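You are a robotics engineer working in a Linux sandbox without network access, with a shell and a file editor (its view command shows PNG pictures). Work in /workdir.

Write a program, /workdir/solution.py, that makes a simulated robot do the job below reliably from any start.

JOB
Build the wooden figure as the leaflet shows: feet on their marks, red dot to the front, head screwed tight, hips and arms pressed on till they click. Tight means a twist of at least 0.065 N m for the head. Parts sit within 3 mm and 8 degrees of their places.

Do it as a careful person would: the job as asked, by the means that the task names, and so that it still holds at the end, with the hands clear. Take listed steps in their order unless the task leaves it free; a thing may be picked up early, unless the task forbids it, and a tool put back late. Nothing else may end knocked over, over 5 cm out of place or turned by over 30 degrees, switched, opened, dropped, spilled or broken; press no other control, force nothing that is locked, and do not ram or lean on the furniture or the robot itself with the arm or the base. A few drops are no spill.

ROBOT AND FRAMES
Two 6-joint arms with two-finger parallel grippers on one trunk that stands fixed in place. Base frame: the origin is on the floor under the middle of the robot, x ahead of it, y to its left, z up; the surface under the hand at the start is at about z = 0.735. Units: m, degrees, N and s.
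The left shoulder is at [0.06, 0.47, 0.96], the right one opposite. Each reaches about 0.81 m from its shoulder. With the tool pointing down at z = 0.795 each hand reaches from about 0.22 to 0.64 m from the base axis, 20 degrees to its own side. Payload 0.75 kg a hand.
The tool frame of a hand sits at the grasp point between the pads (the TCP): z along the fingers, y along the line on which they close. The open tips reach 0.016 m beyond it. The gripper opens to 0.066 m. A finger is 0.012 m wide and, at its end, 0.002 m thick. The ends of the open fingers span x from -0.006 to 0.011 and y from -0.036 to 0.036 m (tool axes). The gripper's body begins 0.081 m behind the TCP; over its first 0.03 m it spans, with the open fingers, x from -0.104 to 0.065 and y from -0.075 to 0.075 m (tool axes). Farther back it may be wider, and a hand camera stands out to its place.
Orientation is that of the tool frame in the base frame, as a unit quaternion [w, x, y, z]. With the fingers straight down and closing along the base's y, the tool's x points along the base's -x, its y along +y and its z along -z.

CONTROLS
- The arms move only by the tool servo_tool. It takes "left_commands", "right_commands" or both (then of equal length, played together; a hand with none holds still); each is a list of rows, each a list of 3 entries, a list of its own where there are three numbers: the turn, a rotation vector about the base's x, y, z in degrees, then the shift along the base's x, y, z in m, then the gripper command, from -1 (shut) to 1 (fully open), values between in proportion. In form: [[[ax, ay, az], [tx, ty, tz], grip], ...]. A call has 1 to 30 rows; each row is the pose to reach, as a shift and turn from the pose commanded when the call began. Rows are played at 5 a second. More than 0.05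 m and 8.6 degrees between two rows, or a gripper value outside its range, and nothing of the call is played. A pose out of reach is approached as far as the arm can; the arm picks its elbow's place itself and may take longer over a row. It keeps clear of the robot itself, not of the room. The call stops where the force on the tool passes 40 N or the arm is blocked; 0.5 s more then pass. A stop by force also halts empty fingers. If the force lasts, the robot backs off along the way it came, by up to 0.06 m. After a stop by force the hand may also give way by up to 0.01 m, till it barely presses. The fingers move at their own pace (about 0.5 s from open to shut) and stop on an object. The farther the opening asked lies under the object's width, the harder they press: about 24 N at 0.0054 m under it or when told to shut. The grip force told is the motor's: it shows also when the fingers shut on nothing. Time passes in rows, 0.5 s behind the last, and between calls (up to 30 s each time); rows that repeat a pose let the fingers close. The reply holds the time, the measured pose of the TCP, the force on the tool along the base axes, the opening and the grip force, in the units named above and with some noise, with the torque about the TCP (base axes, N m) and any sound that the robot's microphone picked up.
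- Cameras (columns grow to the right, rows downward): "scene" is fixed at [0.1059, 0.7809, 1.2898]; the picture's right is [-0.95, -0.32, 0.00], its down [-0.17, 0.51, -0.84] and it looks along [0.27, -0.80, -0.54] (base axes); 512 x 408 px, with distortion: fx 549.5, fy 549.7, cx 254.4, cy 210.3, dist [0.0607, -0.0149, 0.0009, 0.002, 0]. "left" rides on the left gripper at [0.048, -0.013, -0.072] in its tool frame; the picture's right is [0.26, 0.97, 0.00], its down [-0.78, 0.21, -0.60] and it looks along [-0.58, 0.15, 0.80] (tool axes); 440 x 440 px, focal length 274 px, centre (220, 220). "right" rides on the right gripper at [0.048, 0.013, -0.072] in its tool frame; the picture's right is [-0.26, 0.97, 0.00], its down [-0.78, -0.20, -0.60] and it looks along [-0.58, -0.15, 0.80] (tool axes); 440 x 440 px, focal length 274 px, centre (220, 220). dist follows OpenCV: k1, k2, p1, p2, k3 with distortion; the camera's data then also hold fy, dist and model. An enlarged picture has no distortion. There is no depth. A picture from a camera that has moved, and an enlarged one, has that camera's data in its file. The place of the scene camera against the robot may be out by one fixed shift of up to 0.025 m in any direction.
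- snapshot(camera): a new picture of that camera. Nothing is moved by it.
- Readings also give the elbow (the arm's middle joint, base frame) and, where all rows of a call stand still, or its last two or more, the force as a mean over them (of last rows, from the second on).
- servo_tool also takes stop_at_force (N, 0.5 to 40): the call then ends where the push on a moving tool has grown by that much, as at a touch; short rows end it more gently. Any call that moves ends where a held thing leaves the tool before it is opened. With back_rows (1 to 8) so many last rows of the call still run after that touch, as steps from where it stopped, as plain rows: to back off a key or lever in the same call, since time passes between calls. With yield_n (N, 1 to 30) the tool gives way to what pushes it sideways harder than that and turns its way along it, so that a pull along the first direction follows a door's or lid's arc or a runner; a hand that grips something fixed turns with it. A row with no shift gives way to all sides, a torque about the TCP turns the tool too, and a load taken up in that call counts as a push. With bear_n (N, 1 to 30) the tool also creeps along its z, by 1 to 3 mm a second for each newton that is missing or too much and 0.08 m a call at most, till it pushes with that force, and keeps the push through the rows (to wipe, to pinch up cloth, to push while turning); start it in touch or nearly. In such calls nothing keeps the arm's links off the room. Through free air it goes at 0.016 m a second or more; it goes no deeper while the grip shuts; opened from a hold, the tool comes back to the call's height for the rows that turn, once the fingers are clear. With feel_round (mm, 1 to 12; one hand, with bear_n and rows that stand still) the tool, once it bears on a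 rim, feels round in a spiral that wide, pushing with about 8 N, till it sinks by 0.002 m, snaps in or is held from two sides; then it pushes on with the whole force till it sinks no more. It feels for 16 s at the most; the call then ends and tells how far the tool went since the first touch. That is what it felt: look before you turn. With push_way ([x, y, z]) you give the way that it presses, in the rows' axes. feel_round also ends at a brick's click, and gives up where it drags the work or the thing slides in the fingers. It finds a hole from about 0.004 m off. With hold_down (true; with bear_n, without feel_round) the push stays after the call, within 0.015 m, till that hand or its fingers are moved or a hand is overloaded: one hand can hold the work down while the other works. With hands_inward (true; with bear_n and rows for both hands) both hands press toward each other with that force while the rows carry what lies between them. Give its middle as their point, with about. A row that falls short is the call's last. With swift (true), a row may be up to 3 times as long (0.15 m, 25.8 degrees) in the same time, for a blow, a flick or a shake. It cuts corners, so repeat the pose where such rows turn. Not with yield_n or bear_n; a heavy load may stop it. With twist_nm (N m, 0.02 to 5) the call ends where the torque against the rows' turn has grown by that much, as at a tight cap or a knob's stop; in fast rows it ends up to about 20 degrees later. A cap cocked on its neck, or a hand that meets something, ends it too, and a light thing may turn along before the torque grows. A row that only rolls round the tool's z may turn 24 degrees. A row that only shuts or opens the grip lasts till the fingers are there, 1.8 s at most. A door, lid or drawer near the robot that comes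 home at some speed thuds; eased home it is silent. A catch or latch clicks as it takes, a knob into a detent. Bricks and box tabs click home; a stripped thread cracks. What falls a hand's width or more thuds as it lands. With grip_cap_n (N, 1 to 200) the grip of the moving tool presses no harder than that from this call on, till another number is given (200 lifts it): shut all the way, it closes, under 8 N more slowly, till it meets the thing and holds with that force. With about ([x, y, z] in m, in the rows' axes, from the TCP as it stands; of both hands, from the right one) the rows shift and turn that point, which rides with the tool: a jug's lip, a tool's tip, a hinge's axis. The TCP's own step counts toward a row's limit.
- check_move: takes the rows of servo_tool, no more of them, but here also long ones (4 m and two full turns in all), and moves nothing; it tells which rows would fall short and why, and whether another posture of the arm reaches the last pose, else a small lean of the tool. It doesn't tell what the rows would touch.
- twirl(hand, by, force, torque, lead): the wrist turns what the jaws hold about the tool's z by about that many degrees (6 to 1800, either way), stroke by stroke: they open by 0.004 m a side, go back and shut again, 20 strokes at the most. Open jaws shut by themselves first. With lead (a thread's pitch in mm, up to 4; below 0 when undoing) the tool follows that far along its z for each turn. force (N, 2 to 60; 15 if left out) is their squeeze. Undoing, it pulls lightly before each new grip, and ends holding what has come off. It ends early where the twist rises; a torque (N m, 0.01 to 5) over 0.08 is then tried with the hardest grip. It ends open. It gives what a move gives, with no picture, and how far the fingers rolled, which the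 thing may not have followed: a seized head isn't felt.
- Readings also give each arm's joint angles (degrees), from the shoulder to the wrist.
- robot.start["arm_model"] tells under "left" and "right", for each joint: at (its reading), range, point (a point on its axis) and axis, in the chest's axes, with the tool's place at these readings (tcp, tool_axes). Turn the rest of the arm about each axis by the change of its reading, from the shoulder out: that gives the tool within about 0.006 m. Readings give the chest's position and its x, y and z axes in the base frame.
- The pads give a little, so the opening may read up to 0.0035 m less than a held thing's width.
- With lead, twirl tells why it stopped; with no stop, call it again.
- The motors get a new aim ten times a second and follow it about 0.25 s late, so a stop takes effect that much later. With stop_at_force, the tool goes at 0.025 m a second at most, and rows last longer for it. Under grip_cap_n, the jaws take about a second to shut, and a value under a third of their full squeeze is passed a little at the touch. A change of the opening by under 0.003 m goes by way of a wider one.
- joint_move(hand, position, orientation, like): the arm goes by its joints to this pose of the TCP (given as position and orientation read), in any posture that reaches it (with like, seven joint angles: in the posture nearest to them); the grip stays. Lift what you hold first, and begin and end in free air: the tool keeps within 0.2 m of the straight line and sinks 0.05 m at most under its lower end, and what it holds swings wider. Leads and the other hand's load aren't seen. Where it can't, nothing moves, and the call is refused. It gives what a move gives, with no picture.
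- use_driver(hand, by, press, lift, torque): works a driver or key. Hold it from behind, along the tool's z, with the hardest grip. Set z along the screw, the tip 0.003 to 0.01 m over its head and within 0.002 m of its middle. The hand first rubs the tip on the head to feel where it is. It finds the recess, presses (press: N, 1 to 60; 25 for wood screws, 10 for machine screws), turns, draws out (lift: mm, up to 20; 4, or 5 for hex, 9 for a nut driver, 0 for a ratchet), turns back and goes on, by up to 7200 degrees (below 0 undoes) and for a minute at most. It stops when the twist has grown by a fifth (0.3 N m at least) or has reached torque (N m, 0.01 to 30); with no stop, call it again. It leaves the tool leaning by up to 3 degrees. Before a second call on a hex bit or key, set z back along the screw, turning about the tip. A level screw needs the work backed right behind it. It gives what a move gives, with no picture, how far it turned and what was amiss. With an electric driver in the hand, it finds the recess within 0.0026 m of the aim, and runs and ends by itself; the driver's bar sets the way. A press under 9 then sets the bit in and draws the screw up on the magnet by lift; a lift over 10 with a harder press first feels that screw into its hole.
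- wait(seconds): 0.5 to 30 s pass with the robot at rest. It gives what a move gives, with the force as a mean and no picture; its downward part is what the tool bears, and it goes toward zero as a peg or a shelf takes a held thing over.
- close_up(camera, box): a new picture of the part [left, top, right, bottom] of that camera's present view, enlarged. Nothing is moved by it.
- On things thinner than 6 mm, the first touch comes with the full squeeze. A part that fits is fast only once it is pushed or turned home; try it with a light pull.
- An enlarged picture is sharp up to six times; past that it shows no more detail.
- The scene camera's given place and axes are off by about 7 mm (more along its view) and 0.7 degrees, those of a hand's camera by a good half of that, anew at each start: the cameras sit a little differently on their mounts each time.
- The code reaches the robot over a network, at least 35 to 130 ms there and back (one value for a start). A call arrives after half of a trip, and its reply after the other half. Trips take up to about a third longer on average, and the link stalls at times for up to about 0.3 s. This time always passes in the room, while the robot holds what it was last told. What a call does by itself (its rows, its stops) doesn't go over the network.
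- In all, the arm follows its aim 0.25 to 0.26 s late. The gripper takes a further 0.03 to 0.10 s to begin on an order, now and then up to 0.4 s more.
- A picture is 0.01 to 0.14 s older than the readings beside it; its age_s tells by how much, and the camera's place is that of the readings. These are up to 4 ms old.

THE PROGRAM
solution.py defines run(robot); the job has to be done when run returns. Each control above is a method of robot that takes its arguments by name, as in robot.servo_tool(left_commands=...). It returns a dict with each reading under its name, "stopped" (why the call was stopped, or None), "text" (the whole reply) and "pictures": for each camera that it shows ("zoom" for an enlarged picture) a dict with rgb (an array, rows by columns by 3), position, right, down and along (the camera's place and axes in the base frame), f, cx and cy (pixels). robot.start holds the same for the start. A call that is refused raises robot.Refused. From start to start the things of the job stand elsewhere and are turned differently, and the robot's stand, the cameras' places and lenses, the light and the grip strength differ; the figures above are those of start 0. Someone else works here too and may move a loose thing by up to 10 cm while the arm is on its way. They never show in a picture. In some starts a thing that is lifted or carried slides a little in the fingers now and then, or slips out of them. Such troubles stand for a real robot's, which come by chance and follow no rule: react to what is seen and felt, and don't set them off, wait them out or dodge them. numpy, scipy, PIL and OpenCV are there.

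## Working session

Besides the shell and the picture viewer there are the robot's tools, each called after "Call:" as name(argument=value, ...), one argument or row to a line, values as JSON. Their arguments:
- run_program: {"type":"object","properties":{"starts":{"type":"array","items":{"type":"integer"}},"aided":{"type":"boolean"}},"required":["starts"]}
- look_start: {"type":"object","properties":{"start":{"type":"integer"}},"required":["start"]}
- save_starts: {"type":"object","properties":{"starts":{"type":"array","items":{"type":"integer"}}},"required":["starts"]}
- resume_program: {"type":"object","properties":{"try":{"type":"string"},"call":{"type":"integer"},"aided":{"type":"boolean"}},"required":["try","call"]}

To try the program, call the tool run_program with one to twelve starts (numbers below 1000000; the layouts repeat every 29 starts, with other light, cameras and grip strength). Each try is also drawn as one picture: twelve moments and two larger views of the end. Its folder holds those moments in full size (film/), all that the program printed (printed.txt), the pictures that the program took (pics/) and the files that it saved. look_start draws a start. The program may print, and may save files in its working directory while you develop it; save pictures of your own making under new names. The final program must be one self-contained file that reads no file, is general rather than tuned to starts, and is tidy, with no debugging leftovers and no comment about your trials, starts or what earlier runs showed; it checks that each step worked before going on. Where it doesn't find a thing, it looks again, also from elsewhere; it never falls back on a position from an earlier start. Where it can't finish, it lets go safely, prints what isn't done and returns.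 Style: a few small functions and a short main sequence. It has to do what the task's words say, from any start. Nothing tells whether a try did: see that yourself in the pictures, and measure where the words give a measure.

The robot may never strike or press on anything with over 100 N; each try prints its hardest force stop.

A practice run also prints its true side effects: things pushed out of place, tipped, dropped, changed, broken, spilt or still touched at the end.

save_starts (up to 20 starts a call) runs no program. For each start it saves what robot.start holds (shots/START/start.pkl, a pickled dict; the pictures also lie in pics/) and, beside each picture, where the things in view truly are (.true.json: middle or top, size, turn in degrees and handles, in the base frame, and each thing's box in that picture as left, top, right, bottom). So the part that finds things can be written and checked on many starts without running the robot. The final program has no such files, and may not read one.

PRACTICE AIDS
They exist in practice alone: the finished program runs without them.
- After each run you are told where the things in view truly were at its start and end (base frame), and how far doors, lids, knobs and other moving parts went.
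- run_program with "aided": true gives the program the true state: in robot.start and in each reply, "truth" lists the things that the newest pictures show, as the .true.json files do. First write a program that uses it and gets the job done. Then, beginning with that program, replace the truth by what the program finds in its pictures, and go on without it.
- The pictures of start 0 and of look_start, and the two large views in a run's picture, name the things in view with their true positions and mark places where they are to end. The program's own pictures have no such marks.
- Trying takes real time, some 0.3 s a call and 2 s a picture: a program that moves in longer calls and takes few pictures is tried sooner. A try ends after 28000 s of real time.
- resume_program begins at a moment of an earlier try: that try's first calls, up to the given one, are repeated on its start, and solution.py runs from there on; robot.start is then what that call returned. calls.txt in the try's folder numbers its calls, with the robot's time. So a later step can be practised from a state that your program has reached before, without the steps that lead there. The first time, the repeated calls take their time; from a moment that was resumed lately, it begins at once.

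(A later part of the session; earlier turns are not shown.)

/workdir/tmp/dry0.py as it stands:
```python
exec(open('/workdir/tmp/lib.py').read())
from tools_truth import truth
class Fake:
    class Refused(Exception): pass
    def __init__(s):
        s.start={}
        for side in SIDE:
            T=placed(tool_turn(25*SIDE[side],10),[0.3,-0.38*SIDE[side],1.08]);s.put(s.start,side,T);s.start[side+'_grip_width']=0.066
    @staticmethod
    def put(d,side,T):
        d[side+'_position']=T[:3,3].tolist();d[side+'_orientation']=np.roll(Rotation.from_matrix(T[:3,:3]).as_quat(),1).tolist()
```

```bash
cd /workdir && cat src/e_world.py && sed -n 1,200p src/b_shapes.py
```

```text
# ---------------------------------------------------------------- the table top, and moving clear of it

def gripper_balls():
    """Balls (x, y, z, radius, side of the finger that carries it) which fill a shut gripper, in m."""
    balls = []
    for z, s in itertools.product((14.5, 11, 6, 0, -8, -18, -30, -45, -60), (1, -1)):
        t = (16 - z) / 42
        r = max(1.5, 1.2 + 7.3 * t)
        across = np.linspace(0.8 * r - 1.3 - 15.5 * t, 8.9 + 9.2 * t - 0.8 * r, 3)
        balls += [(x, s * (0.7 + 11.7 * t), z, r, s) for x in across]
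    balls += [(x, y, -94, 14, 0) for x in (-18, 18) for y in np.linspace(-65, 65, 8)]
    balls += [(0, y, -112, 30, 0) for y in (-48, -20, 20, 48)]
    balls += [(x, 0, -119, 34, 0) for x in (-80, -50)] + [(50, y, -84, 19, 0) for y in (-13, 13)]
    balls += [(0, 0, z, 46, 0) for z in (-130, -165, -200)]
    return np.array(balls) * [0.001, 0.001, 0.001, 0.001, 1]


BALLS = gripper_balls()
BALL_SKIN = unit(ball(1)[::3])


def gripper_centres(tools, openings):
    return apply(tools, BALLS[:, :3] + np.multiply.outer(openings, np.outer(BALLS[:, 4], [0, 0.5, 0])))


def arm_balls(hand, q, opening):
    """Centres and radii of balls that fill the gripper and the forearm at the joint angles q (n x 6)."""
    elbow, wrist, tool = (hand.stand @ T for T in links(hand.side, q + hand.offsets))
    forearm = np.linspace(wrist[:, :3, 3], elbow[:, :3, 3], 6, axis=1)[:, 1:]
    return np.concatenate([gripper_centres(tool, opening), forearm], 1), np.r_[BALLS[:, 3], [0.045] * 5]


class Thing:
    def __init__(self, name, pose):
        self.name, self.pose, self.shape = name, pose, SHAPES[name]

    @property
    def skin(self):
        return apply(self.pose, skin_of(self.shape))

    @property
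    def middle(self):
        points = self.skin
        return (points.min(0) + points.max(0)) / 2


class Room:
    """What a hand has to keep clear of: points of things, the table and the robot's own stand."""

    def __init__(self, points):
        self.tree = cKDTree(np.vstack(points + [[0, 0, 0]]))

    def distance(self, points, limit=0.08, lift=0.0):
        near = np.minimum(self.tree.query(points, distance_upper_bound=limit)[0], limit)
        stand = norm(np.maximum(points[..., ::2] - STAND, 0), axis=-1)
        column = np.hypot(norm(abs(points[..., :2]) - [0.06, 0.47], axis=-1), np.maximum(points[..., 2] - 0.97, 0))
        floor = points[..., 2] - TABLE
        return np.min([near, floor + lift * (floor > 0.0019), stand, column - 0.08], 0)

    def clearance(self, hand, q, opening, load=None, lift=0.0):
        """The least gap at each of the joint angles q; load holds points that ride on the tool."""
        centres, radii = arm_balls(hand, q, opening)
        small = radii < 0.0125
        gaps = [(self.distance(centres[:, small], 0.04, lift) - radii[small]).min(1),
                (self.distance(centres[:, ~small], 0.078) - radii[~small] - 0.003).min(1)]
        if load is not None:
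            gaps.append(self.distance(apply(hand.tool_at(q), load), 0.03).min(1))
        return np.min(gaps, 0)


def arm_skin(hand, q, opening, margin=0.012):
    """Points all over an arm, and over what it holds, at one or more sets of joint angles."""
    q = np.reshape(q, (-1, 6))
    centres, radii = arm_balls(hand, q, opening)
    skins = [centres[:, :, None] + (radii[:, None, None] + margin) * BALL_SKIN]
    if hand.held:
        skins.append(apply(hand.tool_at(q), load_of(hand.held, hand.hold)))
    return thinned(np.vstack([skin.reshape(-1, 3) for skin in skins]), 0.008)


# A part, what it goes onto, its place in the figure (mm), and how far it slides down from the tip that it meets.
Step = namedtuple("Step", "name support place slide")
STEPS = [Step("shin", "base", (13, 0, 0), 123.5), Step("shin", "base", (-13, 0, 0), 123.5),
         Step("thigh", "base", (13, 0, 56), 67.5), Step("thigh", "base", (-13, 0, 56), 67.5),
         Step("hips", "base", (0, 0, 112), 11.5), Step("waist", "hips", (0, 0, 140), 75),
         Step("chest", "hips", (0, 0, 154), 61), Step("neck", "hips", (0, 0, 196), 19),
         Step("head", "hips", (0, 0, 207), 8),
         Step("hanging arm", "chest", (36, 0, 188), 9.6), Step("waving arm", "chest", (-36, 0, 188), 9.6)]
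SLIDING, CLICKING = ("thigh", "waist", "neck"), ("hips", "hanging arm", "waving arm")
ROUND = (*SLIDING, "head")
SLACK = np.array([0.006, 0.006, 0.035, 0.0004, 0.0004, 0.0004, 0.008, 0.008, 0.06, 0.0003, 0.0003, 0.0004])


def frames_of(base, slack):
    """The figure's frame as the base, the hips and the chest carry it, given the slack of the last two."""
    hips = base @ shift(0, 0, 0.118) @ twist(slack[:6]) @ shift(0, 0, -0.118)
    return {"base": base, "hips": hips, "chest": hips @ shift(0, 0, 0.175) @ twist(slack[6:]) @ shift(0, 0, -0.175)}


def ceiling():
    """Points above all that may be on the table, with the leaflet at its back."""
    x, y = grid(np.arange(0.2, 0.8, 0.012), np.arange(-0.4, 0.6, 0.012))
    return np.c_[x, y, np.clip(0.88 + 1.6 * (x - 0.5) + 0.9 * np.maximum(-0.2 - y, 0), 0.88, 1.02)]


class World:
    """The base's pose, the steps that are done on it, the loose parts, and points of everything else."""

    def __init__(self):
        self.base, self.slack, self.done, self.loose = None, np.zeros(12), [], []
        self.fixed, self.ground, self.handled = ceiling(), None, None
        self.clicks = self.setbacks = self.reopened = 0

    @property
    def todo(self):
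        return [step for step in STEPS if step not in self.done]

    def bodies(self, base, slack):
        """The (shape, pose) of the base and the parts on it; the neck has too much play to be traced."""
        frames = frames_of(base, slack)
        return [(SHAPES["base"], base)] + [
            ((BACKGROUND if step.name == "neck" else SHAPES)[step.name],
             frames.get(step.name, frames[step.support]) @ shift(*np.array(step.place) / 1000)) for step in self.done]

    @property
    def figure(self):
        if self.base is None:
            return []
        names = ["base"] + [step.name for step in self.done]
        return [Thing(name, pose) for name, (_, pose) in zip(names, self.bodies(self.base, self.slack))]

    def built_shape(self):
        """The lumps of the parts on the base, in the base's frame."""
        return [Lump(apply(pose, lump.points) * 1000, lump.kind, lump.traced)
                for shape, pose in self.bodies(np.eye(4), self.slack)[1:] for lump in shape]

    def seat(self, step):
        """The pose that the step's part is to have: on its support, and square to the base."""
        support = frames_of(self.base, self.slack)[step.support]
        return turned_like(support @ shift(*np.array(step.place) / 1000), self.base)

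    def tip(self, step):
        return apply(self.seat(step), UP * (step.slide - 8.6 * step.name.endswith("arm")) / 1000)

    def holds(self, name, pose):
        """Whether a part at this pose is on the rod, spine or peg where the next step wants it."""
        step = self.todo[0]
        if self.base is None or name != step.name:
            return False
        offset = apply(inv(self.seat(step)), pose[:3, 3])
        return norm(offset[:2]) < 0.004 and -0.006 < offset[2] < step.slide / 1000 - 0.002

    def finish(self, thing):
        """Notes that a loose part is in its place, which completes the next step."""
        self.loose.remove(thing)
        self.done.append(self.todo[0])
        self.base, self.setbacks = settled(self.base), 0

    def reopen(self, step):
        """Takes a step as not yet done, and gives its part, which now counts as loose."""
        self.loose.append(self.figure[1 + self.done.index(step)])
        self.done.remove(step)
        self.reopened += 1
        return self.loose[-1]

    def room(self, without=(), hand=None):
        """The obstacles but for some things; with a hand, its other hand is one of them."""
        points = [self.fixed] + [thing.skin for thing in self.figure + self.loose if thing not in without]
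        return Room(points + ([arm_skin(hand.other, hand.other.q, hand.other.opening)] if hand else []))

    def background(self, without=()):
        return [(BACKGROUND[thing.name], thing.pose) for thing in self.figure + self.loose if thing not in without]


def level(base):
    """The base's pose as it stands flat on the table."""
    return shift(*base[:2, 3], DISC) @ spin(2, heading(base[:, 0]))


def perched(base):
    """Whether the base rests on something else than the table."""
    return base[2, 3] > DISC + 0.0035


def settled(base):
    return base if perched(base) else level(base)


def load_of(thing, hold):
    """Sparse points of a thing in the frame of the tool that holds it."""
    return thinned(apply(hold, skin_of(thing.shape)), 0.007)


def home(hand):
    """A pose high up at the side, from which the camera overlooks the middle of the table."""
    return placed(tool_turn(78 * SIDE[hand.side], -3), [0.28, -0.36 * SIDE[hand.side], 1.08])


def detours(hand, q, straighter):
    """Joint angles of poses above, behind, inside and beside a pose, with the elbow at most so much straighter."""
    T = hand.tool_at(q)
    inward = unit((shoulder(hand.side) - T[:3, 3]) * [1, 1, 0])
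    ways = [height * UP - back * T[:3, 2] + near * inward for height, back, near in [
        (0.05, 0, 0), (0.02, 0.05, 0), (0.11, 0, 0), (0, 0.12, 0), (0.08, 0.04, 0.04), (0.18, 0, 0.03), (0.24, 0, 0.08),
        (0.04, 0, 0.02), (0.09, 0, 0.06)]]
    found, room = hand.solve(placed(T, T[:3, 3] + np.vstack([ways, rings([(0.05, 0.05), (0.15, 0.08)], count=6)])))
    return list(found[(room > 0) & (found[:, 2] > min(q[2], rad(68)) - rad(straighter))])


def level_leg(hand, a, b):
    """Joint angles from a to b along a straight line of the tool; None if that stretches the arm too far."""
    q = hand.straight(a, hand.tool_at(b), 0.01)
    return q if q is not None and q[:, 2].min() > min(a[2], b[2], rad(68)) - rad(8) else None


def route(hand, room, start, goal, opening, thing=None, hold=None):
    """The shortest of a few paths that keeps a margin, save near its ends, or None. The base is carried level."""
    load, level = load_of(thing, hold) if thing else None, thing and thing.name == "base"
    ends, rest = np.array([start, goal]), hand.solve(home(hand))[0]
    at_ends, places = room.clearance(hand, ends, opening, load), hand.tool_at(ends)[:, :3, 3]
    checked = {}

    def least_gap(q):
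        away, gaps = norm(hand.tool_at(q)[:, None, :3, 3] - places, axis=2), room.clearance(hand, q, opening, load)
        return gaps[gaps <= (np.minimum(at_ends, 0.012) - 0.002 + 0.2 * away).min(1)].min(initial=1)

    def clear(a, b, margin):
        key = a.tobytes() + b.tobytes()
        if key not in checked:
            q = level_leg(hand, a, b) if level else hand.spaced([a, b], 0.014, 5)
            checked[key] = 0 if q is None else least_gap(q)
        return checked[key] > margin

    def choices(margin, straighter):
        yield [start, goal]
        first, last = ([q] + [d for d in detours(hand, q, straighter) if clear(q, d, margin)] for q in ends)
        found = [[start, a, *middle, b, goal] for a in first for b in last
                 for middle in ([[]] if level else [[], [rest], [(a + b + rest) / 3]])]
        yield from sorted(found, key=lambda c: (abs(np.diff(c, axis=0)) * [3, 3, 2, 1, 1, 0.7]).max(1).sum())

    for margin, straighter in ((0.02, 4), (0.009, 4), (0.009, 90), (0.003, 4), (0.003, 90)):
        for corners in choices(margin, straighter):
            if all(clear(a, b, margin) for a, b in itertools.pairwise(corners)):
                legs = [level_leg(hand, a, b) for a, b in itertools.pairwise(corners)] if level else [corners[1:]]
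                return hand.spaced(np.vstack([start, *legs]), 0.028, 6)


def travel(world, hand, goal, within=0.004, has_priority=True):
    """Takes a hand to a pose along a free path; the other hand makes way where it has to."""
    q, reach = hand.solve(goal)
    if reach < -rad(3):
        raise Trouble(f"a place is out of the {hand.side} hand's reach")
    if norm(gap(hand.tool, goal) * [0.05, 0.05, 0.05, 1, 1, 1]) < within:
        return
    path = route(hand, world.room([hand.held], hand), hand.q, q, hand.opening, hand.held, hand.hold)
    if path is None and has_priority and hand.other.grip > -1:
        travel(world, hand.other, home(hand.other), 0.025, has_priority=False)
        path = route(hand, world.room([hand.held], hand), hand.q, q, hand.opening, hand.held, hand.hold)
    if path is None:
        raise Trouble(f"there is no free path for the {hand.side} hand")
    hand.play(path)
    if hand.settle(goal, within) > within + 0.008:
        raise Trouble(f"the {hand.side} hand did not get to its place")


def travel_home(world, hand):
    travel(world, hand, home(hand), 0.025)


def go_home(world, hands):
    """Takes the hands home, the higher one first; one that is hemmed in draws back for the next attempt."""
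    for hand in sorted(hands, key=lambda hand: -hand.tool[2, 3]):
        try:
            travel_home(world, hand)
        except Trouble:
            hand.line(raised(backed(hand.tool, 0.03), 0.01), 0.006)
            raise


def set_opening(world, hand, width):
    """Sets the empty fingers to a width; where they could meet something in doing so, the hand goes home first."""
    if abs(hand.opening - width) > 0.002:
        openings = np.linspace(hand.opening, width, 4)
        if world.room().clearance(hand, np.tile(hand.q, (4, 1)), openings).min() < 0.004:
            travel_home(world, hand)
        hand.open_to(width)


# ---------------------------------------------------------------- shapes, as convex lumps (sizes in mm)

# An outline of a material is not traced where it lies over one of the materials listed with it.
MATERIALS = {"wood": ["wood"], "brown": ["wood", "metal", "brown"], "metal": ["metal"],
             "black": ["black", "wood"], "mark": ["wood", "metal"]}


class Lump:
    def __init__(self, points, kind="wood", traced=True):
        self.points, self.kind, self.traced = np.reshape(points, (-1, 3)) / 1000, kind, traced

    @cached_property
    def planes(self):
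        return ConvexHull(self.points).equations

    @cached_property
    def skin(self):
        """Points about 2.5 mm apart all over the surface."""
        if self.kind == "mark":
            return self.points
        patches = []
        for corners in self.points[ConvexHull(self.points).simplices]:
            n = int(np.ptp(corners, axis=0).max() / 0.002) + 2
            a, b = np.triu_indices(n)
            patches.append(np.c_[a, b - a, n - 1 - b] @ corners / (n - 1))
        return thinned(np.vstack(patches), 0.0025)


def thinned(points, spacing):
    """One point from each cell of a grid."""
    cells = np.rint(points / spacing).astype(np.int64) @ [1, 1 << 20, 1 << 40]
    return points[np.unique(cells, return_index=True)[1]]


def skin_of(shape):
    return np.vstack([lump.skin for lump in shape])


def rings(rows, power=2.0, count=24):
    """Superellipses with the rows (z, radius) or (z, half width, half depth)."""
    a = np.arange(count) * 2 * np.pi / count
    c, s = (np.sign(v) * abs(v) ** (2 / power) for v in (np.cos(a), np.sin(a)))
    return np.vstack([np.c_[row[1] * c, row[-1] * s, np.full(count, row[0])] for row in rows])


def ball(radius):
    return rings([(radius * np.sin(a), radius * np.cos(a)) for a in rad(np.arange(-80, 81, 20))], count=16)


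def box(x, y, z):
    return np.array(list(itertools.product(x, y, z)), float)


def limb(points, x, z, angle):
    """Points laid from (x, z) along the direction that is turned by the angle from up towards x."""
    return apply(shift(x, 0, z) @ spin(1, rad(angle)), points)


def turned(*rows):
    return Lump(rings(rows))


def arm_shape(*joints_xz):
    """An arm about the middle of its shoulder ball, from the (x, z) of its top, elbow, wrist and tip."""
    profiles = [[(0, 6.5), (0.12, 6.9), (0.3, 6.9), (0.6, 6.1), (0.88, 5.3)],
                [(0.1, 5.4), (0.3, 6.0), (0.55, 5.4), (0.93, 4.0)],
                [(0.1, 2.9, 3.6), (0.3, 4.2, 5.2), (0.5, 4.6, 5.6), (0.75, 4.0, 4.9), (1, 2.0, 2.5)]]
    lumps = [Lump(ball(8.8))]
    for (a, b), profile in zip(itertools.pairwise(np.array(joints_xz)), profiles):
        rows = [(row[0] * norm(b - a), *row[1:]) for row in profile]
        lumps.append(Lump(limb(rings(rows, count=16), *a, deg(np.arctan2(*(b - a))))))
    return lumps + [Lump(ball(r) + [x, 0, z]) for (x, z), r in zip(joints_xz[1:3], (5.4, 3.8))]


def foot_mark(x):
    a = np.arange(32) * np.pi / 16 + np.pi / 32
    return Lump(np.c_[x + 9.1 * np.cos(a), 8.55 * np.sin(a) + np.where(a < np.pi, 19.2, -1.0), 0 * a], "mark")


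def board_shape(x, y, pegs):
    return [Lump(box((-x, x), (-y, y), (-12, 0)), "brown")] + [
        Lump(rings([(0, 2), (top, 2)], count=8) + [*place, 0], "metal") for *place, top in pegs]


def finger_shape(s):
    tip = np.array([(-1.3, 0, 16), (8.9, 0, 16), (8.4, 1.7, 16), (-1.5, 1, 16),
                    (-16.8, 4.3, -26), (18.1, 4.8, -26), (16.2, 21.1, -26), (-17.3, 19.5, -26)])
    root = np.vstack([tip[4:], box((-30, 33), (3, 30), (-60, -45))])
    return [Lump(tip * [1, s, 1], "black"), Lump(root * [1, s, 1], "black", False)]


FINGERS = [finger_shape(1), finger_shape(-1)]
GRIPPER_BODY = [Lump(box((-30, 30), (-78, 78), (-125, -77)), "black", False),
                Lump(box((-104, -30), (-25, 25), (-135, -93)), "black", False),
                Lump(box((38, 66), (-28, 28), (-95, -68)), "black", False)]
LEAFLET = Lump(np.vstack([box((-2, 195), (-212, 212), (0,)), box((94, 99), (-212, 212), (267,))]))
BOARDS = [board_shape(75, 70, [(-50, -35, 12), (0, -34, 10), (-30, 42, 18)]),
          board_shape(47.5, 70, box((-28, 28), (-25.5, 42.5), (21,)))]
SHAPES = {
    "base": [foot_mark(13), foot_mark(-13),
             Lump(rings([(-6.3, 62), (-3.2, 61.2), (-0.9, 58.9), (0, 55.7)], count=64), "brown"),
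             Lump(rings([(-20.5, 62), (-6.3, 62)], count=64), "brown", False)]
            + [Lump(rings([(0, 1.8), (119.5, 1.8), (123.5, 0.8)], count=12) + [x, 0, 0], "metal") for x in (13, -13)],
    "shin": [turned((16, 4.9), (22, 5.7), (30, 7.0), (38, 8.2), (44, 8.55), (48, 8.4), (52, 8.0), (56, 6.8)),
             Lump(ball(5.7) + [0, 0, 12.2]),
             Lump(np.vstack([rings([(0, r), (7.5, r)], 2.6, 16) + [0, y, 0] for y, r in ((-1.7, 6.3), (19.4, 6.8))]))],
    "thigh": [turned((9, 7.1), (20, 8.6), (30, 9.8), (36, 10.5), (40, 10.7), (45, 9.8)),
              turned((0, 5.1), (2, 6.4), (4, 7), (6, 7), (8, 6.3), (9.5, 5)),
              turned((45, 7.5), (47, 8.35), (49, 8.75), (51, 8.75), (53, 8.25), (56, 6.35))],
    "hips": [Lump(rings([(0, 22.3, 13.4), (3, 24.1, 14.8), (8, 25.1, 15.3), (14, 23.6, 14.2), (20, 21.2, 12.8),
                         (28, 16.3, 10)], 2.45, 32)),
             Lump(box((-2.45, 2.45), (-2.45, 2.45), (28, 83)), "metal"),
             Lump(rings([(83, 1.7), (102.3, 1.7), (103, 1.1)], count=12), "metal")],
    "waist": [turned((0, 9.9), (2, 11), (4.5, 11.8), (7, 12.05), (9.5, 11.8), (12, 11), (14, 9.9))],
    "chest": [Lump(rings([(0, 16, 9.6), (10, 18.9, 11.8), (20, 21.6, 13.3), (28, 24, 14.5), (34, 24.1, 14.7),
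                          (37.8, 23.3, 13.9), (42, 17.5, 10.2)], 2.45, 32))]
             + [Lump(box((20 * s, 39.1 * s), (-2.4, 2.4), (23.6, 26.4)), "metal") for s in (1, -1)]
             + [Lump(box((34.2 * s, 37.8 * s), (-1.8, 1.8), (26.4, 35.1)), "metal") for s in (1, -1)],
    "neck": [turned((0, 6.1), (2, 6.75), (5.5, 7), (9, 6.75), (11, 6.1))],
    "head": [turned((0, 6.7), (3, 8.7), (7, 10.5), (12, 11.95), (17, 12.8), (21, 12.9), (25, 12.1), (28, 10.8),
                    (31, 8.5), (33, 5.2), (34, 1.8))],
    "hanging arm": arm_shape((9.3, -5.4), (20.9, -41.8), (25.8, -74.8), (27, -96.1)),
    "waving arm": arm_shape((-8, 0.7), (-44.1, 3.6), (-64.5, 30.7), (-75.1, 48.8)),
}


def untraced(shape):
    """The same shape as mere background, which hides outlines or blends with them."""
    return [Lump(lump.points * 1000, lump.kind, False) for lump in shape if lump.kind != "mark"]


BACKGROUND = {name: untraced(shape) for name, shape in SHAPES.items()}
```

```bash
cd /workdir && ls runs/038_start1013/pics | grep -E '^(7[4-9][0-9])_' | grep png | tr '\n' ' '; cat tmp/pm.py; cat tmp/mv.sh; nproc
```

```text
758_zoom.png 759_zoom.png 766_zoom.png 768_zoom.png 780_zoom.png 783_zoom.png 795_zoom.png import sys,glob,json,re
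from PIL import Image,ImageDraw
import numpy as np
run,a,b=sys.argv[1],int(sys.argv[2]),int(sys.argv[3]);cols=int(sys.argv[4]) if len(sys.argv)>4 else 4;size=int(sys.argv[5]) if len(sys.argv)>5 else 330;step=int(sys.argv[6]) if len(sys.argv)>6 else 1
F=sorted((int(f.split('/')[-1].split('_')[0]),f) for f in glob.glob(f'/workdir/runs/{run}/pics/*.png'));F=[(n,f) for n,f in F if a<=n<=b][::step]
W=Image.new('RGB',(size*cols,size*-(-len(F)//cols)))
for k,(n,f) in enumerate(F):
    im=Image.open(f).convert('RGB').rotate(180).resize((size,size),Image.LANCZOS);j=json.load(open(f[:-3]+'json'));d=ImageDraw.Draw(im);d.rectangle((0,0,size,12),fill='black');d.text((2,0),f"{n} {j['position']} f{j['f']:.0f}",fill='yellow');W.paste(im,(k%cols*size,k//cols*size))
W.save('/workdir/tmp/m.png');print(len(F))
#!/bin/bash
awk -v a=$2 -v b=$3 '$1>=a&&$1<=b{printf "%s %s rows%s st%s %s q[%s %s %s %s %s %s] F[%s %s %s] M[%s %s %s] p[%s %s %s]\n",$1,$2,$3,$4,$5,$6,$7,$8,$9,$10,$11,$12,$13,$14,$15,$16,$17,$18,$19,$20}' /workdir/runs/$1/moves.txt
2
```

```bash
cd /workdir && ls runs/038_start1013/pics | grep png | sort -n | tr '\n' ' '; echo; cat runs/038_start1013/pics/758_zoom.json; echo; head -5 runs/038_start1013/calls.txt; tail -3 runs/038_start1013/calls.txt; ls runs/038_start1013/film; cat tmp/dry.py | head -80; cat dev/common.py; cat dev/full.py
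```

```text
000_left.png 000_right.png 000_scene.png 003_left.png 004_right.png 006_left.png 007_zoom.png 011_zoom.png 014_zoom.png 016_zoom.png 019_zoom.png 021_zoom.png 024_zoom.png 026_zoom.png 030_zoom.png 033_zoom.png 035_zoom.png 038_zoom.png 040_zoom.png 043_zoom.png 045_zoom.png 049_zoom.png 052_zoom.png 054_zoom.png 059_left.png 061_left.png 064_left.png 066_left.png 069_left.png 072_right.png 075_right.png 077_right.png 080_right.png 082_right.png 085_right.png 089_left.png 090_zoom.png 091_zoom.png 092_zoom.png 093_zoom.png 094_zoom.png 097_left.png 098_zoom.png 099_zoom.png 100_zoom.png 101_zoom.png 102_zoom.png 103_zoom.png 104_zoom.png 105_zoom.png 106_zoom.png 107_zoom.png 109_left.png 110_zoom.png 111_zoom.png 112_zoom.png 113_zoom.png 114_zoom.png 115_zoom.png 116_zoom.png 119_left.png 120_zoom.png 121_zoom.png 122_zoom.png 123_zoom.png 125_left.png 126_zoom.png 127_zoom.png 128_zoom.png 131_left.png 132_zoom.png 133_zoom.png 134_zoom.png 135_zoom.png 136_zoom.png 137_zoom.png 138_zoom.png 140_left.png 141_zoom.png 142_zoom.png 143_zoom.png 144_zoom.png 148_right.png 149_zoom.png 150_zoom.png 151_zoom.png 152_zoom.png 153_zoom.png 154_zoom.png 155_zoom.png 157_right.png 158_zoom.png 159_zoom.png 162_right.png 163_zoom.png 164_zoom.png 165_zoom.png 166_zoom.png 167_zoom.png 168_zoom.png 169_zoom.png 170_zoom.png 171_zoom.png 173_right.png 174_zoom.png 175_zoom.png 176_zoom.png 177_zoom.png 178_zoom.png 181_right.png 182_zoom.png 183_zoom.png 184_zoom.png 185_zoom.png 186_zoom.png 187_zoom.png 188_zoom.png 189_zoom.png 190_zoom.png 191_zoom.png 198_zoom.png 201_zoom.png 218_zoom.png 223_zoom.png 226_zoom.png 243_zoom.png 247_zoom.png 249_zoom.png 254_zoom.png 261_zoom.png 262_zoom.png 263_zoom.png 264_zoom.png 268_zoom.png 269_zoom.png 274_zoom.png 275_zoom.png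 281_zoom.png 282_zoom.png 287_zoom.png 288_zoom.png 293_zoom.png 295_zoom.png 305_zoom.png 311_zoom.png 312_zoom.png 313_zoom.png 314_zoom.png 316_zoom.png 317_zoom.png 321_zoom.png 322_zoom.png 326_zoom.png 327_zoom.png 332_zoom.png 333_zoom.png 339_zoom.png 340_zoom.png 344_zoom.png 345_zoom.png 346_zoom.png 347_zoom.png 353_zoom.png 355_zoom.png 362_zoom.png 366_zoom.png 367_zoom.png 368_zoom.png 369_zoom.png 371_zoom.png 372_zoom.png 377_zoom.png 378_zoom.png 382_zoom.png 383_zoom.png 387_zoom.png 388_zoom.png 394_zoom.png 396_zoom.png 404_zoom.png 410_zoom.png 411_zoom.png 412_zoom.png 413_zoom.png 416_zoom.png 417_zoom.png 422_zoom.png 423_zoom.png 427_zoom.png 428_zoom.png 432_zoom.png 433_zoom.png 439_zoom.png 442_zoom.png 451_zoom.png 456_zoom.png 457_zoom.png 458_zoom.png 459_zoom.png 462_zoom.png 463_zoom.png 468_zoom.png 469_zoom.png 471_zoom.png 472_zoom.png 477_zoom.png 478_zoom.png 483_zoom.png 486_zoom.png 492_zoom.png 496_zoom.png 497_zoom.png 498_zoom.png 499_zoom.png 500_zoom.png 501_zoom.png 504_zoom.png 505_zoom.png 510_zoom.png 511_zoom.png 515_zoom.png 516_zoom.png 521_zoom.png 522_zoom.png 528_zoom.png 530_zoom.png 545_zoom.png 549_zoom.png 551_zoom.png 559_zoom.png 565_zoom.png 566_zoom.png 567_zoom.png 568_zoom.png 569_zoom.png 570_zoom.png 573_zoom.png 574_zoom.png 579_zoom.png 580_zoom.png 584_zoom.png 585_zoom.png 589_zoom.png 590_zoom.png 594_zoom.png 595_zoom.png 601_zoom.png 604_zoom.png 612_zoom.png 616_zoom.png 617_zoom.png 618_zoom.png 619_zoom.png 620_zoom.png 621_zoom.png 624_zoom.png 625_zoom.png 630_zoom.png 631_zoom.png 633_zoom.png 634_zoom.png 638_zoom.png 639_zoom.png 645_zoom.png 647_zoom.png 660_zoom.png 668_zoom.png 671_zoom.png 680_zoom.png 681_right.png 682_zoom.png 683_zoom.png 684_zoom.png 690_zoom.png 691_zoom.png 692_zoom.png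 693_zoom.png 694_zoom.png 695_zoom.png 697_zoom.png 698_zoom.png 703_zoom.png 704_zoom.png 758_zoom.png 759_zoom.png 766_zoom.png 768_zoom.png 780_zoom.png 783_zoom.png 795_zoom.png 801_zoom.png 802_zoom.png 803_zoom.png 804_zoom.png 805_zoom.png 806_zoom.png 807_zoom.png 810_zoom.png 811_zoom.png 812_zoom.png 815_zoom.png 816_zoom.png 817_zoom.png 819_zoom.png 820_zoom.png 821_zoom.png 826_zoom.png 827_zoom.png 828_zoom.png 832_zoom.png 835_zoom.png 836_zoom.png 838_zoom.png 839_zoom.png 841_zoom.png 842_zoom.png 844_zoom.png 845_zoom.png 850_zoom.png 851_zoom.png 854_left.png 856_left.png 858_left.png 860_left.png 862_left.png 864_left.png 867_right.png 869_right.png 871_right.png 873_right.png 875_right.png 877_zoom.png 881_zoom.png 882_zoom.png 884_zoom.png 885_zoom.png 887_zoom.png 888_zoom.png 890_zoom.png 891_zoom.png 894_zoom.png 895_zoom.png 898_left.png 900_left.png 902_left.png 904_left.png 906_left.png 908_left.png 911_right.png 915_right.png 917_right.png 919_right.png 921_right.png 923_zoom.png 925_zoom.png 926_zoom.png 928_zoom.png 929_zoom.png 931_zoom.png 932_zoom.png 934_zoom.png 935_zoom.png 938_zoom.png 939_zoom.png 942_left.png 944_left.png 946_left.png 948_left.png 952_left.png 955_right.png 958_right.png 960_right.png 962_right.png 964_right.png 966_right.png 968_zoom.png 970_zoom.png 971_zoom.png 973_zoom.png 974_zoom.png 976_zoom.png 977_zoom.png 979_zoom.png 980_zoom.png 983_zoom.png 984_zoom.png 987_left.png 990_left.png 992_left.png 994_left.png 996_left.png 999_right.png 1001_right.png 1003_right.png 1005_right.png 1007_right.png 1009_right.png 1011_zoom.png 1013_zoom.png 1014_zoom.png 1016_zoom.png 1017_zoom.png 1019_zoom.png 1020_zoom.png 1022_zoom.png 1023_zoom.png 1026_zoom.png 1027_zoom.png 1031_left.png 1033_left.png 1035_left.png 1037_left.png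 1039_left.png 1041_left.png 1044_right.png 1046_right.png 1048_right.png 1050_right.png 1052_right.png 1054_zoom.png 1056_zoom.png 1057_zoom.png 1059_zoom.png 1060_zoom.png 1062_zoom.png 1063_zoom.png 1065_zoom.png 1066_zoom.png 1069_zoom.png 1070_zoom.png 1074_left.png 1076_left.png 1078_left.png 1080_left.png 1082_left.png 1084_left.png 1087_right.png 1089_right.png 1091_right.png 1093_right.png 1095_right.png 1097_zoom.png 1100_zoom.png 1101_zoom.png 1103_zoom.png 1104_zoom.png 1106_zoom.png 1107_zoom.png 1109_zoom.png 1110_zoom.png 1113_zoom.png 1114_zoom.png 1118_left.png 1120_left.png 1122_left.png 1124_left.png 1126_left.png 1129_right.png 1131_right.png 1133_right.png 1135_right.png 1137_right.png 1139_right.png 
{"position": [0.3299, 0.003, 1.1055], "right": [-0.9618, -0.2726, 0.0285], "down": [-0.2091, 0.7968, 0.5669], "along": [-0.1771, 0.5393, -0.8233], "f": 613.9, "cx": 221.5, "cy": 387.5, "age_s": 0.046}
1 0.8 s joint_move
2 1.6 s joint_move
3 1.8 s snapshot
4 1.9 s snapshot
5 4.0 s servo_tool
1076 1671.5 s servo_tool
1077 1671.6 s snapshot
1078 1679.9 s servo_tool
00_0s.png
01_54s.png
02_94s.png
03_161s.png
04_253s.png
05_406s.png
06_561s.png
07_817s.png
08_963s.png
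09_1191s.png
10_1395s.png
11_1680s.png
import sys,time;sys.path.insert(0,'/workdir')
exec(open('/workdir/tmp/dry0.py').read())
def play(self,path,touching=False,slow=False):
    if len(path): Fake.put(self.rig.readings,self.side,links(self.side,path[-1])[2]);self.command=self.reading
Hand.play=play
W=[0]
def open_to(self,width,**k):
    self.grip=float(np.clip(2*width/FULL_OPENING-1,-1,1));self.rig.readings[self.side+'_grip_width']=min(width,.066) if width>0 else max(self.opening-SPARE-0.002,.003)
Hand.open_to=open_to
def roll(self,angle,step,**k):
    q=self.q;q[5]+=angle;play(self,[q]);return {'stopped':'torque'}
Hand.roll=roll
class _V:
    def __init__(s,h): s.camera=h.tool
def _m(s,*a):
    s.views=[_V(s.hand),_V(s.hand.other)];return 1,1
Fitting.measure=_m
Fitting.press=lambda s:s.hand.line(s.tool_at(0))
Fitting.check=lambda s,l:travel(s.world,s.hand.other,s.post,0.01) or True
Fitting.look_at_marks=lambda s:0
Fitting.faces_front=lambda s:True
refind=lambda *a:1
confirm_base=lambda *a:0
dot_balance=lambda *a:1
OUT=[]
_pick=pick
def pick(world,plan):
    t=plan.thing;on=world.base is not None and norm(plan.goal[:2,3]-world.base[:2,3])<0.05
    OUT.append(f"{t.name[:3]}{'' if on else 'H' if plan.then else '>'}{plan.hand.side[0].upper()}{plan.score:.1f}"+(f"({plan.goal[0,3]:.2f},{plan.goal[1,3]:.2f},{deg(wrap(heading(plan.goal[:,0])-np.pi/2)):.0f} n{reaches_to(plan.goal[:3,3])[0]:.3f})" if t.name=='base' else ''));return _pick(world,plan)
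_w=Fitting.watch
def watch(s):
    _w(s)
    if s.step.name.endswith('arm'): OUT.append('@%.0f'%deg(heading(apply(inv(placed(s.world.base,np.zeros(3))),s.shunned[-1]))))
Fitting.watch=watch
def setup(s):
    import os
    if os.path.exists(f'/workdir/tmp/worlds/{s}.pkl'):
        w=World();w.base,w.fixed,w.ground,L=pickle.load(open(f'/workdir/tmp/worlds/{s}.pkl','rb'));w.loose=[Thing(*a) for a in L];return w
    T=truth(s)
    if not any(t['name']=='leaflet' for t in T):
        b=[t for t in T if t['name']=='trunk parts board'][0];T.append(dict(name='leaflet',centre=[b['centre'][0]+.22,b['centre'][1]+.15,0],yaw=-90))
    w=tworld(T);b=[t for t in T if t['name']=='figure base'][0];w.base=shift(*b['centre'][:2],DISC)@spin(2,rad(b['yaw']+180))
    w.loose=[rested(t,-t.pose[2,:3]) for t in w.loose]
    for t in w.loose: t.pose=raised(t.pose,max(0,TABLE-t.skin[:,2].min()))
    w.ground=np.where(MAP[...,1]>min(t.middle[1] for t in w.loose)-0.03,TABLE,np.nan)
    return w
if __name__=='__main__':
  for s in [int(a) for a in sys.argv[1:]] or range(29):
    rig=Rig(Fake());H=rig.hands;w=setup(s);OUT.clear();t0=time.time()
    OUT.append('n%.3f'%reaches_to(w.base[:3,3])[0])
    try:
        shift_base(w,H)
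        while w.todo:
            step=w.todo[0]
            if not any(t.name==step.name for t in w.loose): w.done.append(step);OUT.append('-');continue
            try: carry_out(w,H,step)
            except Trouble as e:
                import traceback;OUT.append(f'!!{step.name}: {e} {[f.name for f in traceback.extract_tb(e.__traceback__)][2:-1]}!!');w.loose.remove([t for t in w.loose if t.name==step.name][0]);w.done.append(step)
                for h in H: h.held=None;play(h,[h.solve(home(h))[0]])
        w.done=w.done[:];clear_hands(w,H)
    except Trouble as e: OUT.append(f'!!{e}!!')
    print(s,'%.0fs'%(time.time()-t0),' '.join(OUT),flush=True)
# ======== DEV ========
import pickle,time,traceback,os,sys
np.set_printoptions(precision=2,suppress=True,linewidth=200)
MM=np.array([57.2958]*3+[1000]*3)
class D: n=0;calls=0;rig=None;truth={};log=None;tag='';views=[];save_fits=True
def dbg(*a):
    if D.log is None: D.log=open('log.txt','a',buffering=1)
    print(f"[{D.calls} {D.rig.readings.get('time_s',0) if D.rig else 0:.0f}s cpu{time.process_time():.0f}]",*a,file=D.log)
_call=Rig.call
def call(self,control,**k):
    D.rig=self;r=_call(self,control,**k);D.calls+=1
    for t in r.get('truth') or []: D.truth[(t['name'],)+((tuple(np.round(t['centre'],2)),) if t['name'] in('thigh','shin with foot') else ())]=t
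    extra=[l for l in r['text'].split('\n') if l and not l.startswith(('stops so far','time_s','left_','right_','chest ','left joints allow','right joints allow','truth')) ]
    if control in('snapshot','close_up'): extra=[l for l in extra if 'click' in l or 'sound' in l or 'thud' in l]
    if extra or r['stopped']: dbg('   ',control,{a:b for a,b in k.items() if 'commands' not in a},r['stopped'],' | '.join(extra)[:600])
    if control=='servo_tool':
        if not hasattr(D,'moves'): D.moves=open('moves.txt','a',buffering=1)
        for h in self.hands:
            if h.side+'_commands' in k: print(D.calls,h.side,len(k[h.side+'_commands']),int(bool(r['stopped'])),h.held.name.replace(' ','_') if h.held else '-',*np.round(deg(h.q),2),*h.read('contact_force'),*h.read('moment'),*h.read('position'),file=D.moves)
        for h in self.hands:
            if h.held and h.held.name=='base' and r.get('truth'): P=h.tool@h.hold;dbg('carry',f'w{h.opening*1e3:.1f} F{norm(h.read("contact_force")):.0f} est',np.round(P[:3,3]*1e3),round(deg(heading(P[:,0]))%360-180),'true',tr('figure base'))
    return r
Rig.call=call
def overlay(view,bodies):
    im=view.rgb.copy()
    for r in visible_edges(view,bodies,6):
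        u=view.project(apply(bodies[int(r[0])][1],r[2:5]));cv2.circle(im,tuple(np.rint(u*8).astype(int)),7,[(0,255,0),(255,0,255),(255,0,0),(0,255,255),(255,0,0)][int(r[1])],-1,cv2.LINE_AA,3)
    return im[::-1,::-1].copy()
def shot(name,ims):
    os.makedirs('dbg',exist_ok=True);D.n+=1
    cv2.imwrite(f'dbg/{D.calls:04d}_{D.n:03d}_{name}.jpg',np.hstack(ims)[...,::-1],[1,88])
def checkpoint(name,rig,world,**extra):
    st=dict(hands=[{k:v for k,v in h.__dict__.items() if k not in('rig','held','look')} for h in rig.hands],held=[world.loose.index(h.held) if h.held in world.loose else None for h in rig.hands],
            things=[{k:v for k,v in t.__dict__.items() if k!='shape'} for t in world.loose],ndone=len(world.done),done=[STEPS.index(s) for s in world.done],world={k:v for k,v in world.__dict__.items() if k not in('done','loose','handled')},handled=world.loose.index(world.handled) if world.handled in world.loose else None,
            readings={k:v for k,v in rig.readings.items() if k not in('pictures','arm_model') and 'times' not in k},calls=D.calls,clicks=rig.clicks,extra=extra)
    pickle.dump(st,open(f'ck_{D.calls:04d}_{name}.pkl','wb'));dbg('CHECKPOINT',name,D.calls)
def restore(robot,path):
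    st=pickle.load(open(path,'rb'));robot.start.update({**st['readings'],**robot.start});rig=Rig(robot);world=World();D.calls=st['calls'];D.rig=rig;rig.clicks=st['clicks']
    things=[]
    for d in st['things']: t=Thing(d['name'],d['pose']);t.__dict__.update(d);things.append(t)
    world.__dict__.update(st['world'])
    world.done=[STEPS[k] for k in st.get('done',range(st['ndone']))];world.loose=things;world.handled=None if st.get('handled') is None else things[st['handled']]
    for h,d,k in zip(rig.hands,st['hands'],st['held']): h.__dict__.update(d);h.held=None if k is None else things[k]
    return rig,world,st['extra']
def tr(name):
    t=[t for t in D.rig.readings.get('truth') or [] if t['name']==name]
    return t and (t[0]['centre'],t[0].get('yaw'),t[0].get('tilt'))
NAMES={'shin with foot':'shin','thigh':'thigh','waist ball':'waist','chest piece':'chest','neck':'neck','hips with spine':'hips','head':'head','hanging arm':'hanging arm','waving arm':'waving arm'}
def truth_world(world,truth):
    world.loose=[];fixed=[]
    for t in truth:
        n=NAMES.get(t['name']);c=t['centre'];R=spin(2,rad(t.get('yaw',0)+180))
        if n and n.endswith('arm'):
            mid=(11.9,-43.6) if n[0]=='h' else (-34.9,20.4)
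            world.loose.append(Thing(n,shift(c[0],c[1],.7425)@R@spin(0,np.pi/2)@shift(-mid[0]/1e3,0,-mid[1]/1e3)))
        elif n:
            h={'shin':56,'thigh':56,'waist':14,'chest':42,'neck':11,'hips':103,'head':34}[n]/2000
            world.loose.append(Thing(n,shift(*c)@R@spin(0,rad(t['tilt']))@shift(0,-.009*(n=='shin'),-h)))
        elif 'board' in t['name']:
            s=t['size'];fixed.append(apply(shift(c[0],c[1],TABLE)@R,Lump(box((-s[0]*500,s[0]*500),(-s[1]*500,s[1]*500),(0,12))).skin))
        elif t['name']=='leaflet':
            u,v=np.mgrid[-.21:.21:.008,-1:1:.02];fixed.append(apply(shift(c[0],c[1],TABLE)@R,np.c_[u.ravel(),v.ravel()*.0965,(1-abs(v.ravel()))*.265]))
        elif 'shirt' in t['name']:
            u,v=np.mgrid[-.12:.12:.008,-.11:.11:.008];fixed.append(np.c_[c[0]+u.ravel(),c[1]+v.ravel(),0*u.ravel()+.8])
    world.fixed=np.vstack(fixed)
def fdebug(): pass
def wrap_log(owner,name,fmt):
    f=getattr(owner,name) if owner else globals()[name]
    def g(*a,**k):
        r=f(*a,**k);s=fmt(r,*a,**k)
        if s: dbg(name,s)
        return r
    if owner: setattr(owner,name,g)
    else: globals()[name]=g
def on_figure():
    T=D.rig.readings.get('truth') or [];b=[t for t in T if t['name']=='figure base']
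    if b: D.base=b[0]
    if not hasattr(D,'base'): return ''
    B=shift(*D.base['centre'][:2],DISC)@spin(2,rad(D.base['yaw']+180));o=[]
    for t in T:
        p=apply(inv(B),np.array(t['centre']))*1e3
        if t['name'] in NAMES and norm(p[:2])<(90 if p[2]>60 else 40): o.append(f"{t['name'][:3]}({p[0]:.0f},{p[1]:.0f},{p[2]:.0f} y{(t.get('yaw',0)-D.base['yaw']+180)%360-180:.0f} t{t.get('tilt')})")
    return f"base{D.base['centre'][:2]} y{D.base['yaw']} "+' '.join(o)
def mlog(r,s,*a,**k):
    w,h=s.world,s.hand;things=[(s.thing.shape,h.tool@h.hold)]+w.bodies(w.base,w.slack)
    shot(s.thing.name.split()[0],[overlay(v,v.bodies(things)) for n,v in enumerate(s.views)])
    return f'{np.round(r,2)} miss {s.miss()*MM} hips {w.slack[:3]*57.3} chest {w.slack[6:9]*57.3}'
wrap_log(Fitting,'measure',mlog)
_lm=Fitting.look_at_marks
def lam(s):
    b=s.world.base;V=[];L=Hand.look;Hand.look=lambda *a:V.append(L(*a)) or V[-1]
    try: _lm(s)
    finally: Hand.look=L
    shot('marks',[overlay(v,v.bodies([(SHAPES['base'][:2],s.world.base)]+s.world.background()[1:])) for v in V]);dbg('marks',f'{deg(heading(b[:,0]))-180:.1f} -> {deg(heading(s.world.base[:,0]))-180:.1f}',tr('figure base'))
Fitting.look_at_marks=lam
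wrap_log(None,'fit_arms',lambda r,H,m,S:f"{S[-1].hand.side} {np.round(r[1]).astype(int)} {r[0][:2,3]*1e3} {tr('figure base')}")
wrap_log(None,'toe_turn',lambda r,*a:f'{deg(r):.0f}')
wrap_log(Fitting,'probe',lambda r,s,o:f'{o} {r} sight {deg(heading(apply(inv(placed(s.world.base,np.zeros(3))),s.shunned[-1]))):.0f}')
wrap_log(Fitting,'engage',lambda r,s:f'miss {s.miss()*MM}')
wrap_log(Fitting,'lower',lambda r,s,h:f'{h} miss {s.miss()*MM}')
wrap_log(Fitting,'check',lambda r,s,l:f'{"OK" if r else "OFF"} {s.step.name} miss {s.miss()*MM} TRUE {on_figure()}')
wrap_log(Hand,'roll',lambda r,h,a,s,**k:k and f'{deg(a):.0f} q6 {deg(h.q[5]):.0f} z {h.tool[2,3]:.4f} M {h.read("moment")}')
wrap_log(None,'set_down',lambda r,w,h,g:f'at {g[:3,3]} miss')
wrap_log(None,'grasp',lambda r,w,p:f'{p.thing.name} width {p.hand.opening*1e3:.1f}/{p.width*1e3:.1f} hold err {gap(inv(p.held),p.hand.hold)*MM} skew {deg(norm(turn_of(p.held@inv(p.grasp)))):.0f}')
wrap_log(None,'best_of',lambda p,w,P:(f'{p.thing.name} {p.hand.side} score {p.score:.2f} at {p.thing.middle} lean {lean_of(p.thing.pose@p.grasp):.0f}->{lean_of(p.goal@p.grasp):.0f} goal {p.goal[:3,3]}'+(' HANDOVER' if p.then else '') if p else f'none of {len(P)}'))
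def flog(r,w,h,e=None):
    return w.base is not None and (f'{h.side} '+(f'{gap(w.base,r[0])*MM}' if r else 'NOT FOUND'))
wrap_log(None,'find_base',flog)
_refind=refind
def refind(world,hand,thing,reaches):
    p=thing.pose.copy();look=hand.look;V=[];hand.look=lambda *a:V.append(look(*a)) or V[-1]
    try: r=_refind(world,hand,thing,reaches)
    finally: del hand.look
    shot('find',[overlay(V[0],V[0].bodies([(thing.shape,thing.pose)]+world.background([thing])))]);dbg('refind',thing.name,round(r,2),gap(p,thing.pose)*MM);return r
def pack(V): return [(None,{k:x for k,x in v.__dict__.items() if k in('rgb','f','centre','size','camera','cast')},[T for _,T in v.fingers]+[inv(v.camera)@T for _,T in v.other_hand]) for v in V]
_map=map_table
def map_table(world,views): D.wide=views;return _map(world,views)
_adopt=adopt_parts
def adopt_parts(world,views,spots):
    before=[(t.name,t.pose) for t in world.loose];_adopt(world,views,spots);o=[]
    T=[t for t in D.truth.values() if t['name'] in NAMES]
    for g in world.loose:
        t=min(T,key=lambda t:norm(t['centre'][:2]-g.middle[:2])) if T else None;tl=deg(np.arccos(np.clip(g.pose[2,2],-1,1)))
        if t and (NAMES[t['name']]!=g.name or norm(t['centre'][:2]-g.middle[:2])>.02 or abs(tl-t['tilt'])>3): o.append(f"{g.name} {tl:.0f} vs {t['name']} {t['tilt']}")
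    dbg('adopt spots',len(spots),'missing',missing_parts(world),'odd',o)
    if not before or o or missing_parts(world): pickle.dump((pack(D.wide+views),list(D.truth.values()),world.base,len(world.done)),open(f'survey_{D.calls:04d}.pkl','wb'))
_init=Trouble.__init__
def tinit(self,*a):
    _init(self,*a);dbg('TROUBLE',*a,[f.name for f in traceback.extract_stack()[:-1] if f.filename.endswith('solution.py') and f.name not in('g','run','<genexpr>')][-5:],'TRUE',on_figure())
    D.troubles.append(str(a[0])[:40])
Trouble.__init__=tinit
D.troubles=[]
class Cap(BaseException): pass
def staged(name,label):
    f=globals()[name]
    def g(world,hands,*a):
        checkpoint(label(world),hands[0].rig,world);return f(world,hands,*a)
    globals()[name]=g
staged('carry_out',lambda w:f'step{len(w.done)}');staged('shift_base',lambda w:'shift');staged('survey',lambda w:'survey');staged('clear_hands',lambda w:'clear')
_build=build
def build(world,hands):
    stage,D.stage=getattr(D,'stage',None),None
    if D.rig and (D.rig.readings['time_s']-D.t0>getattr(D,'limit',1700) or D.troubles and D.troubles.count(D.troubles[-1])>=3): raise Cap
    try:
        if stage is None: return _build(world,hands)
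        if stage=='clear': return _build(world,hands)
        if stage=='survey': survey(world,hands)
        if stage in('survey','shift') and not world.done: shift_base(world,hands)
        if stage in('survey','shift') and missing_parts(world): survey(world,hands)
        while world.todo: carry_out(world,hands,world.todo[0])
    except Trouble: raise
    except Exception: dbg('EXC',traceback.format_exc());raise
_run=run
def run(robot):
    global Rig,World
    if robot.start['time_s']>1:
        import glob
        for path in sorted(glob.glob('/workdir/runs/*/ck_*_*.pkl'),reverse=True):
            r=pickle.load(open(path,'rb'))['readings']
            if abs(r['time_s']-robot.start['time_s'])<3 and norm(np.r_[r['left_position'],r['right_position']]-np.r_[robot.start['left_position'],robot.start['right_position']])<0.002: break
        else: print('no checkpoint');return
        rig,world,_=restore(robot,path);D.stage=path.split('_')[-1][:-4];dbg('RESUME',path);Rig,World=(lambda r:rig),(lambda:world)
    D.t0=robot.start['time_s']
    try: _run(robot)
    except Cap: print('CAPPED')
    dbg('END',on_figure())
```

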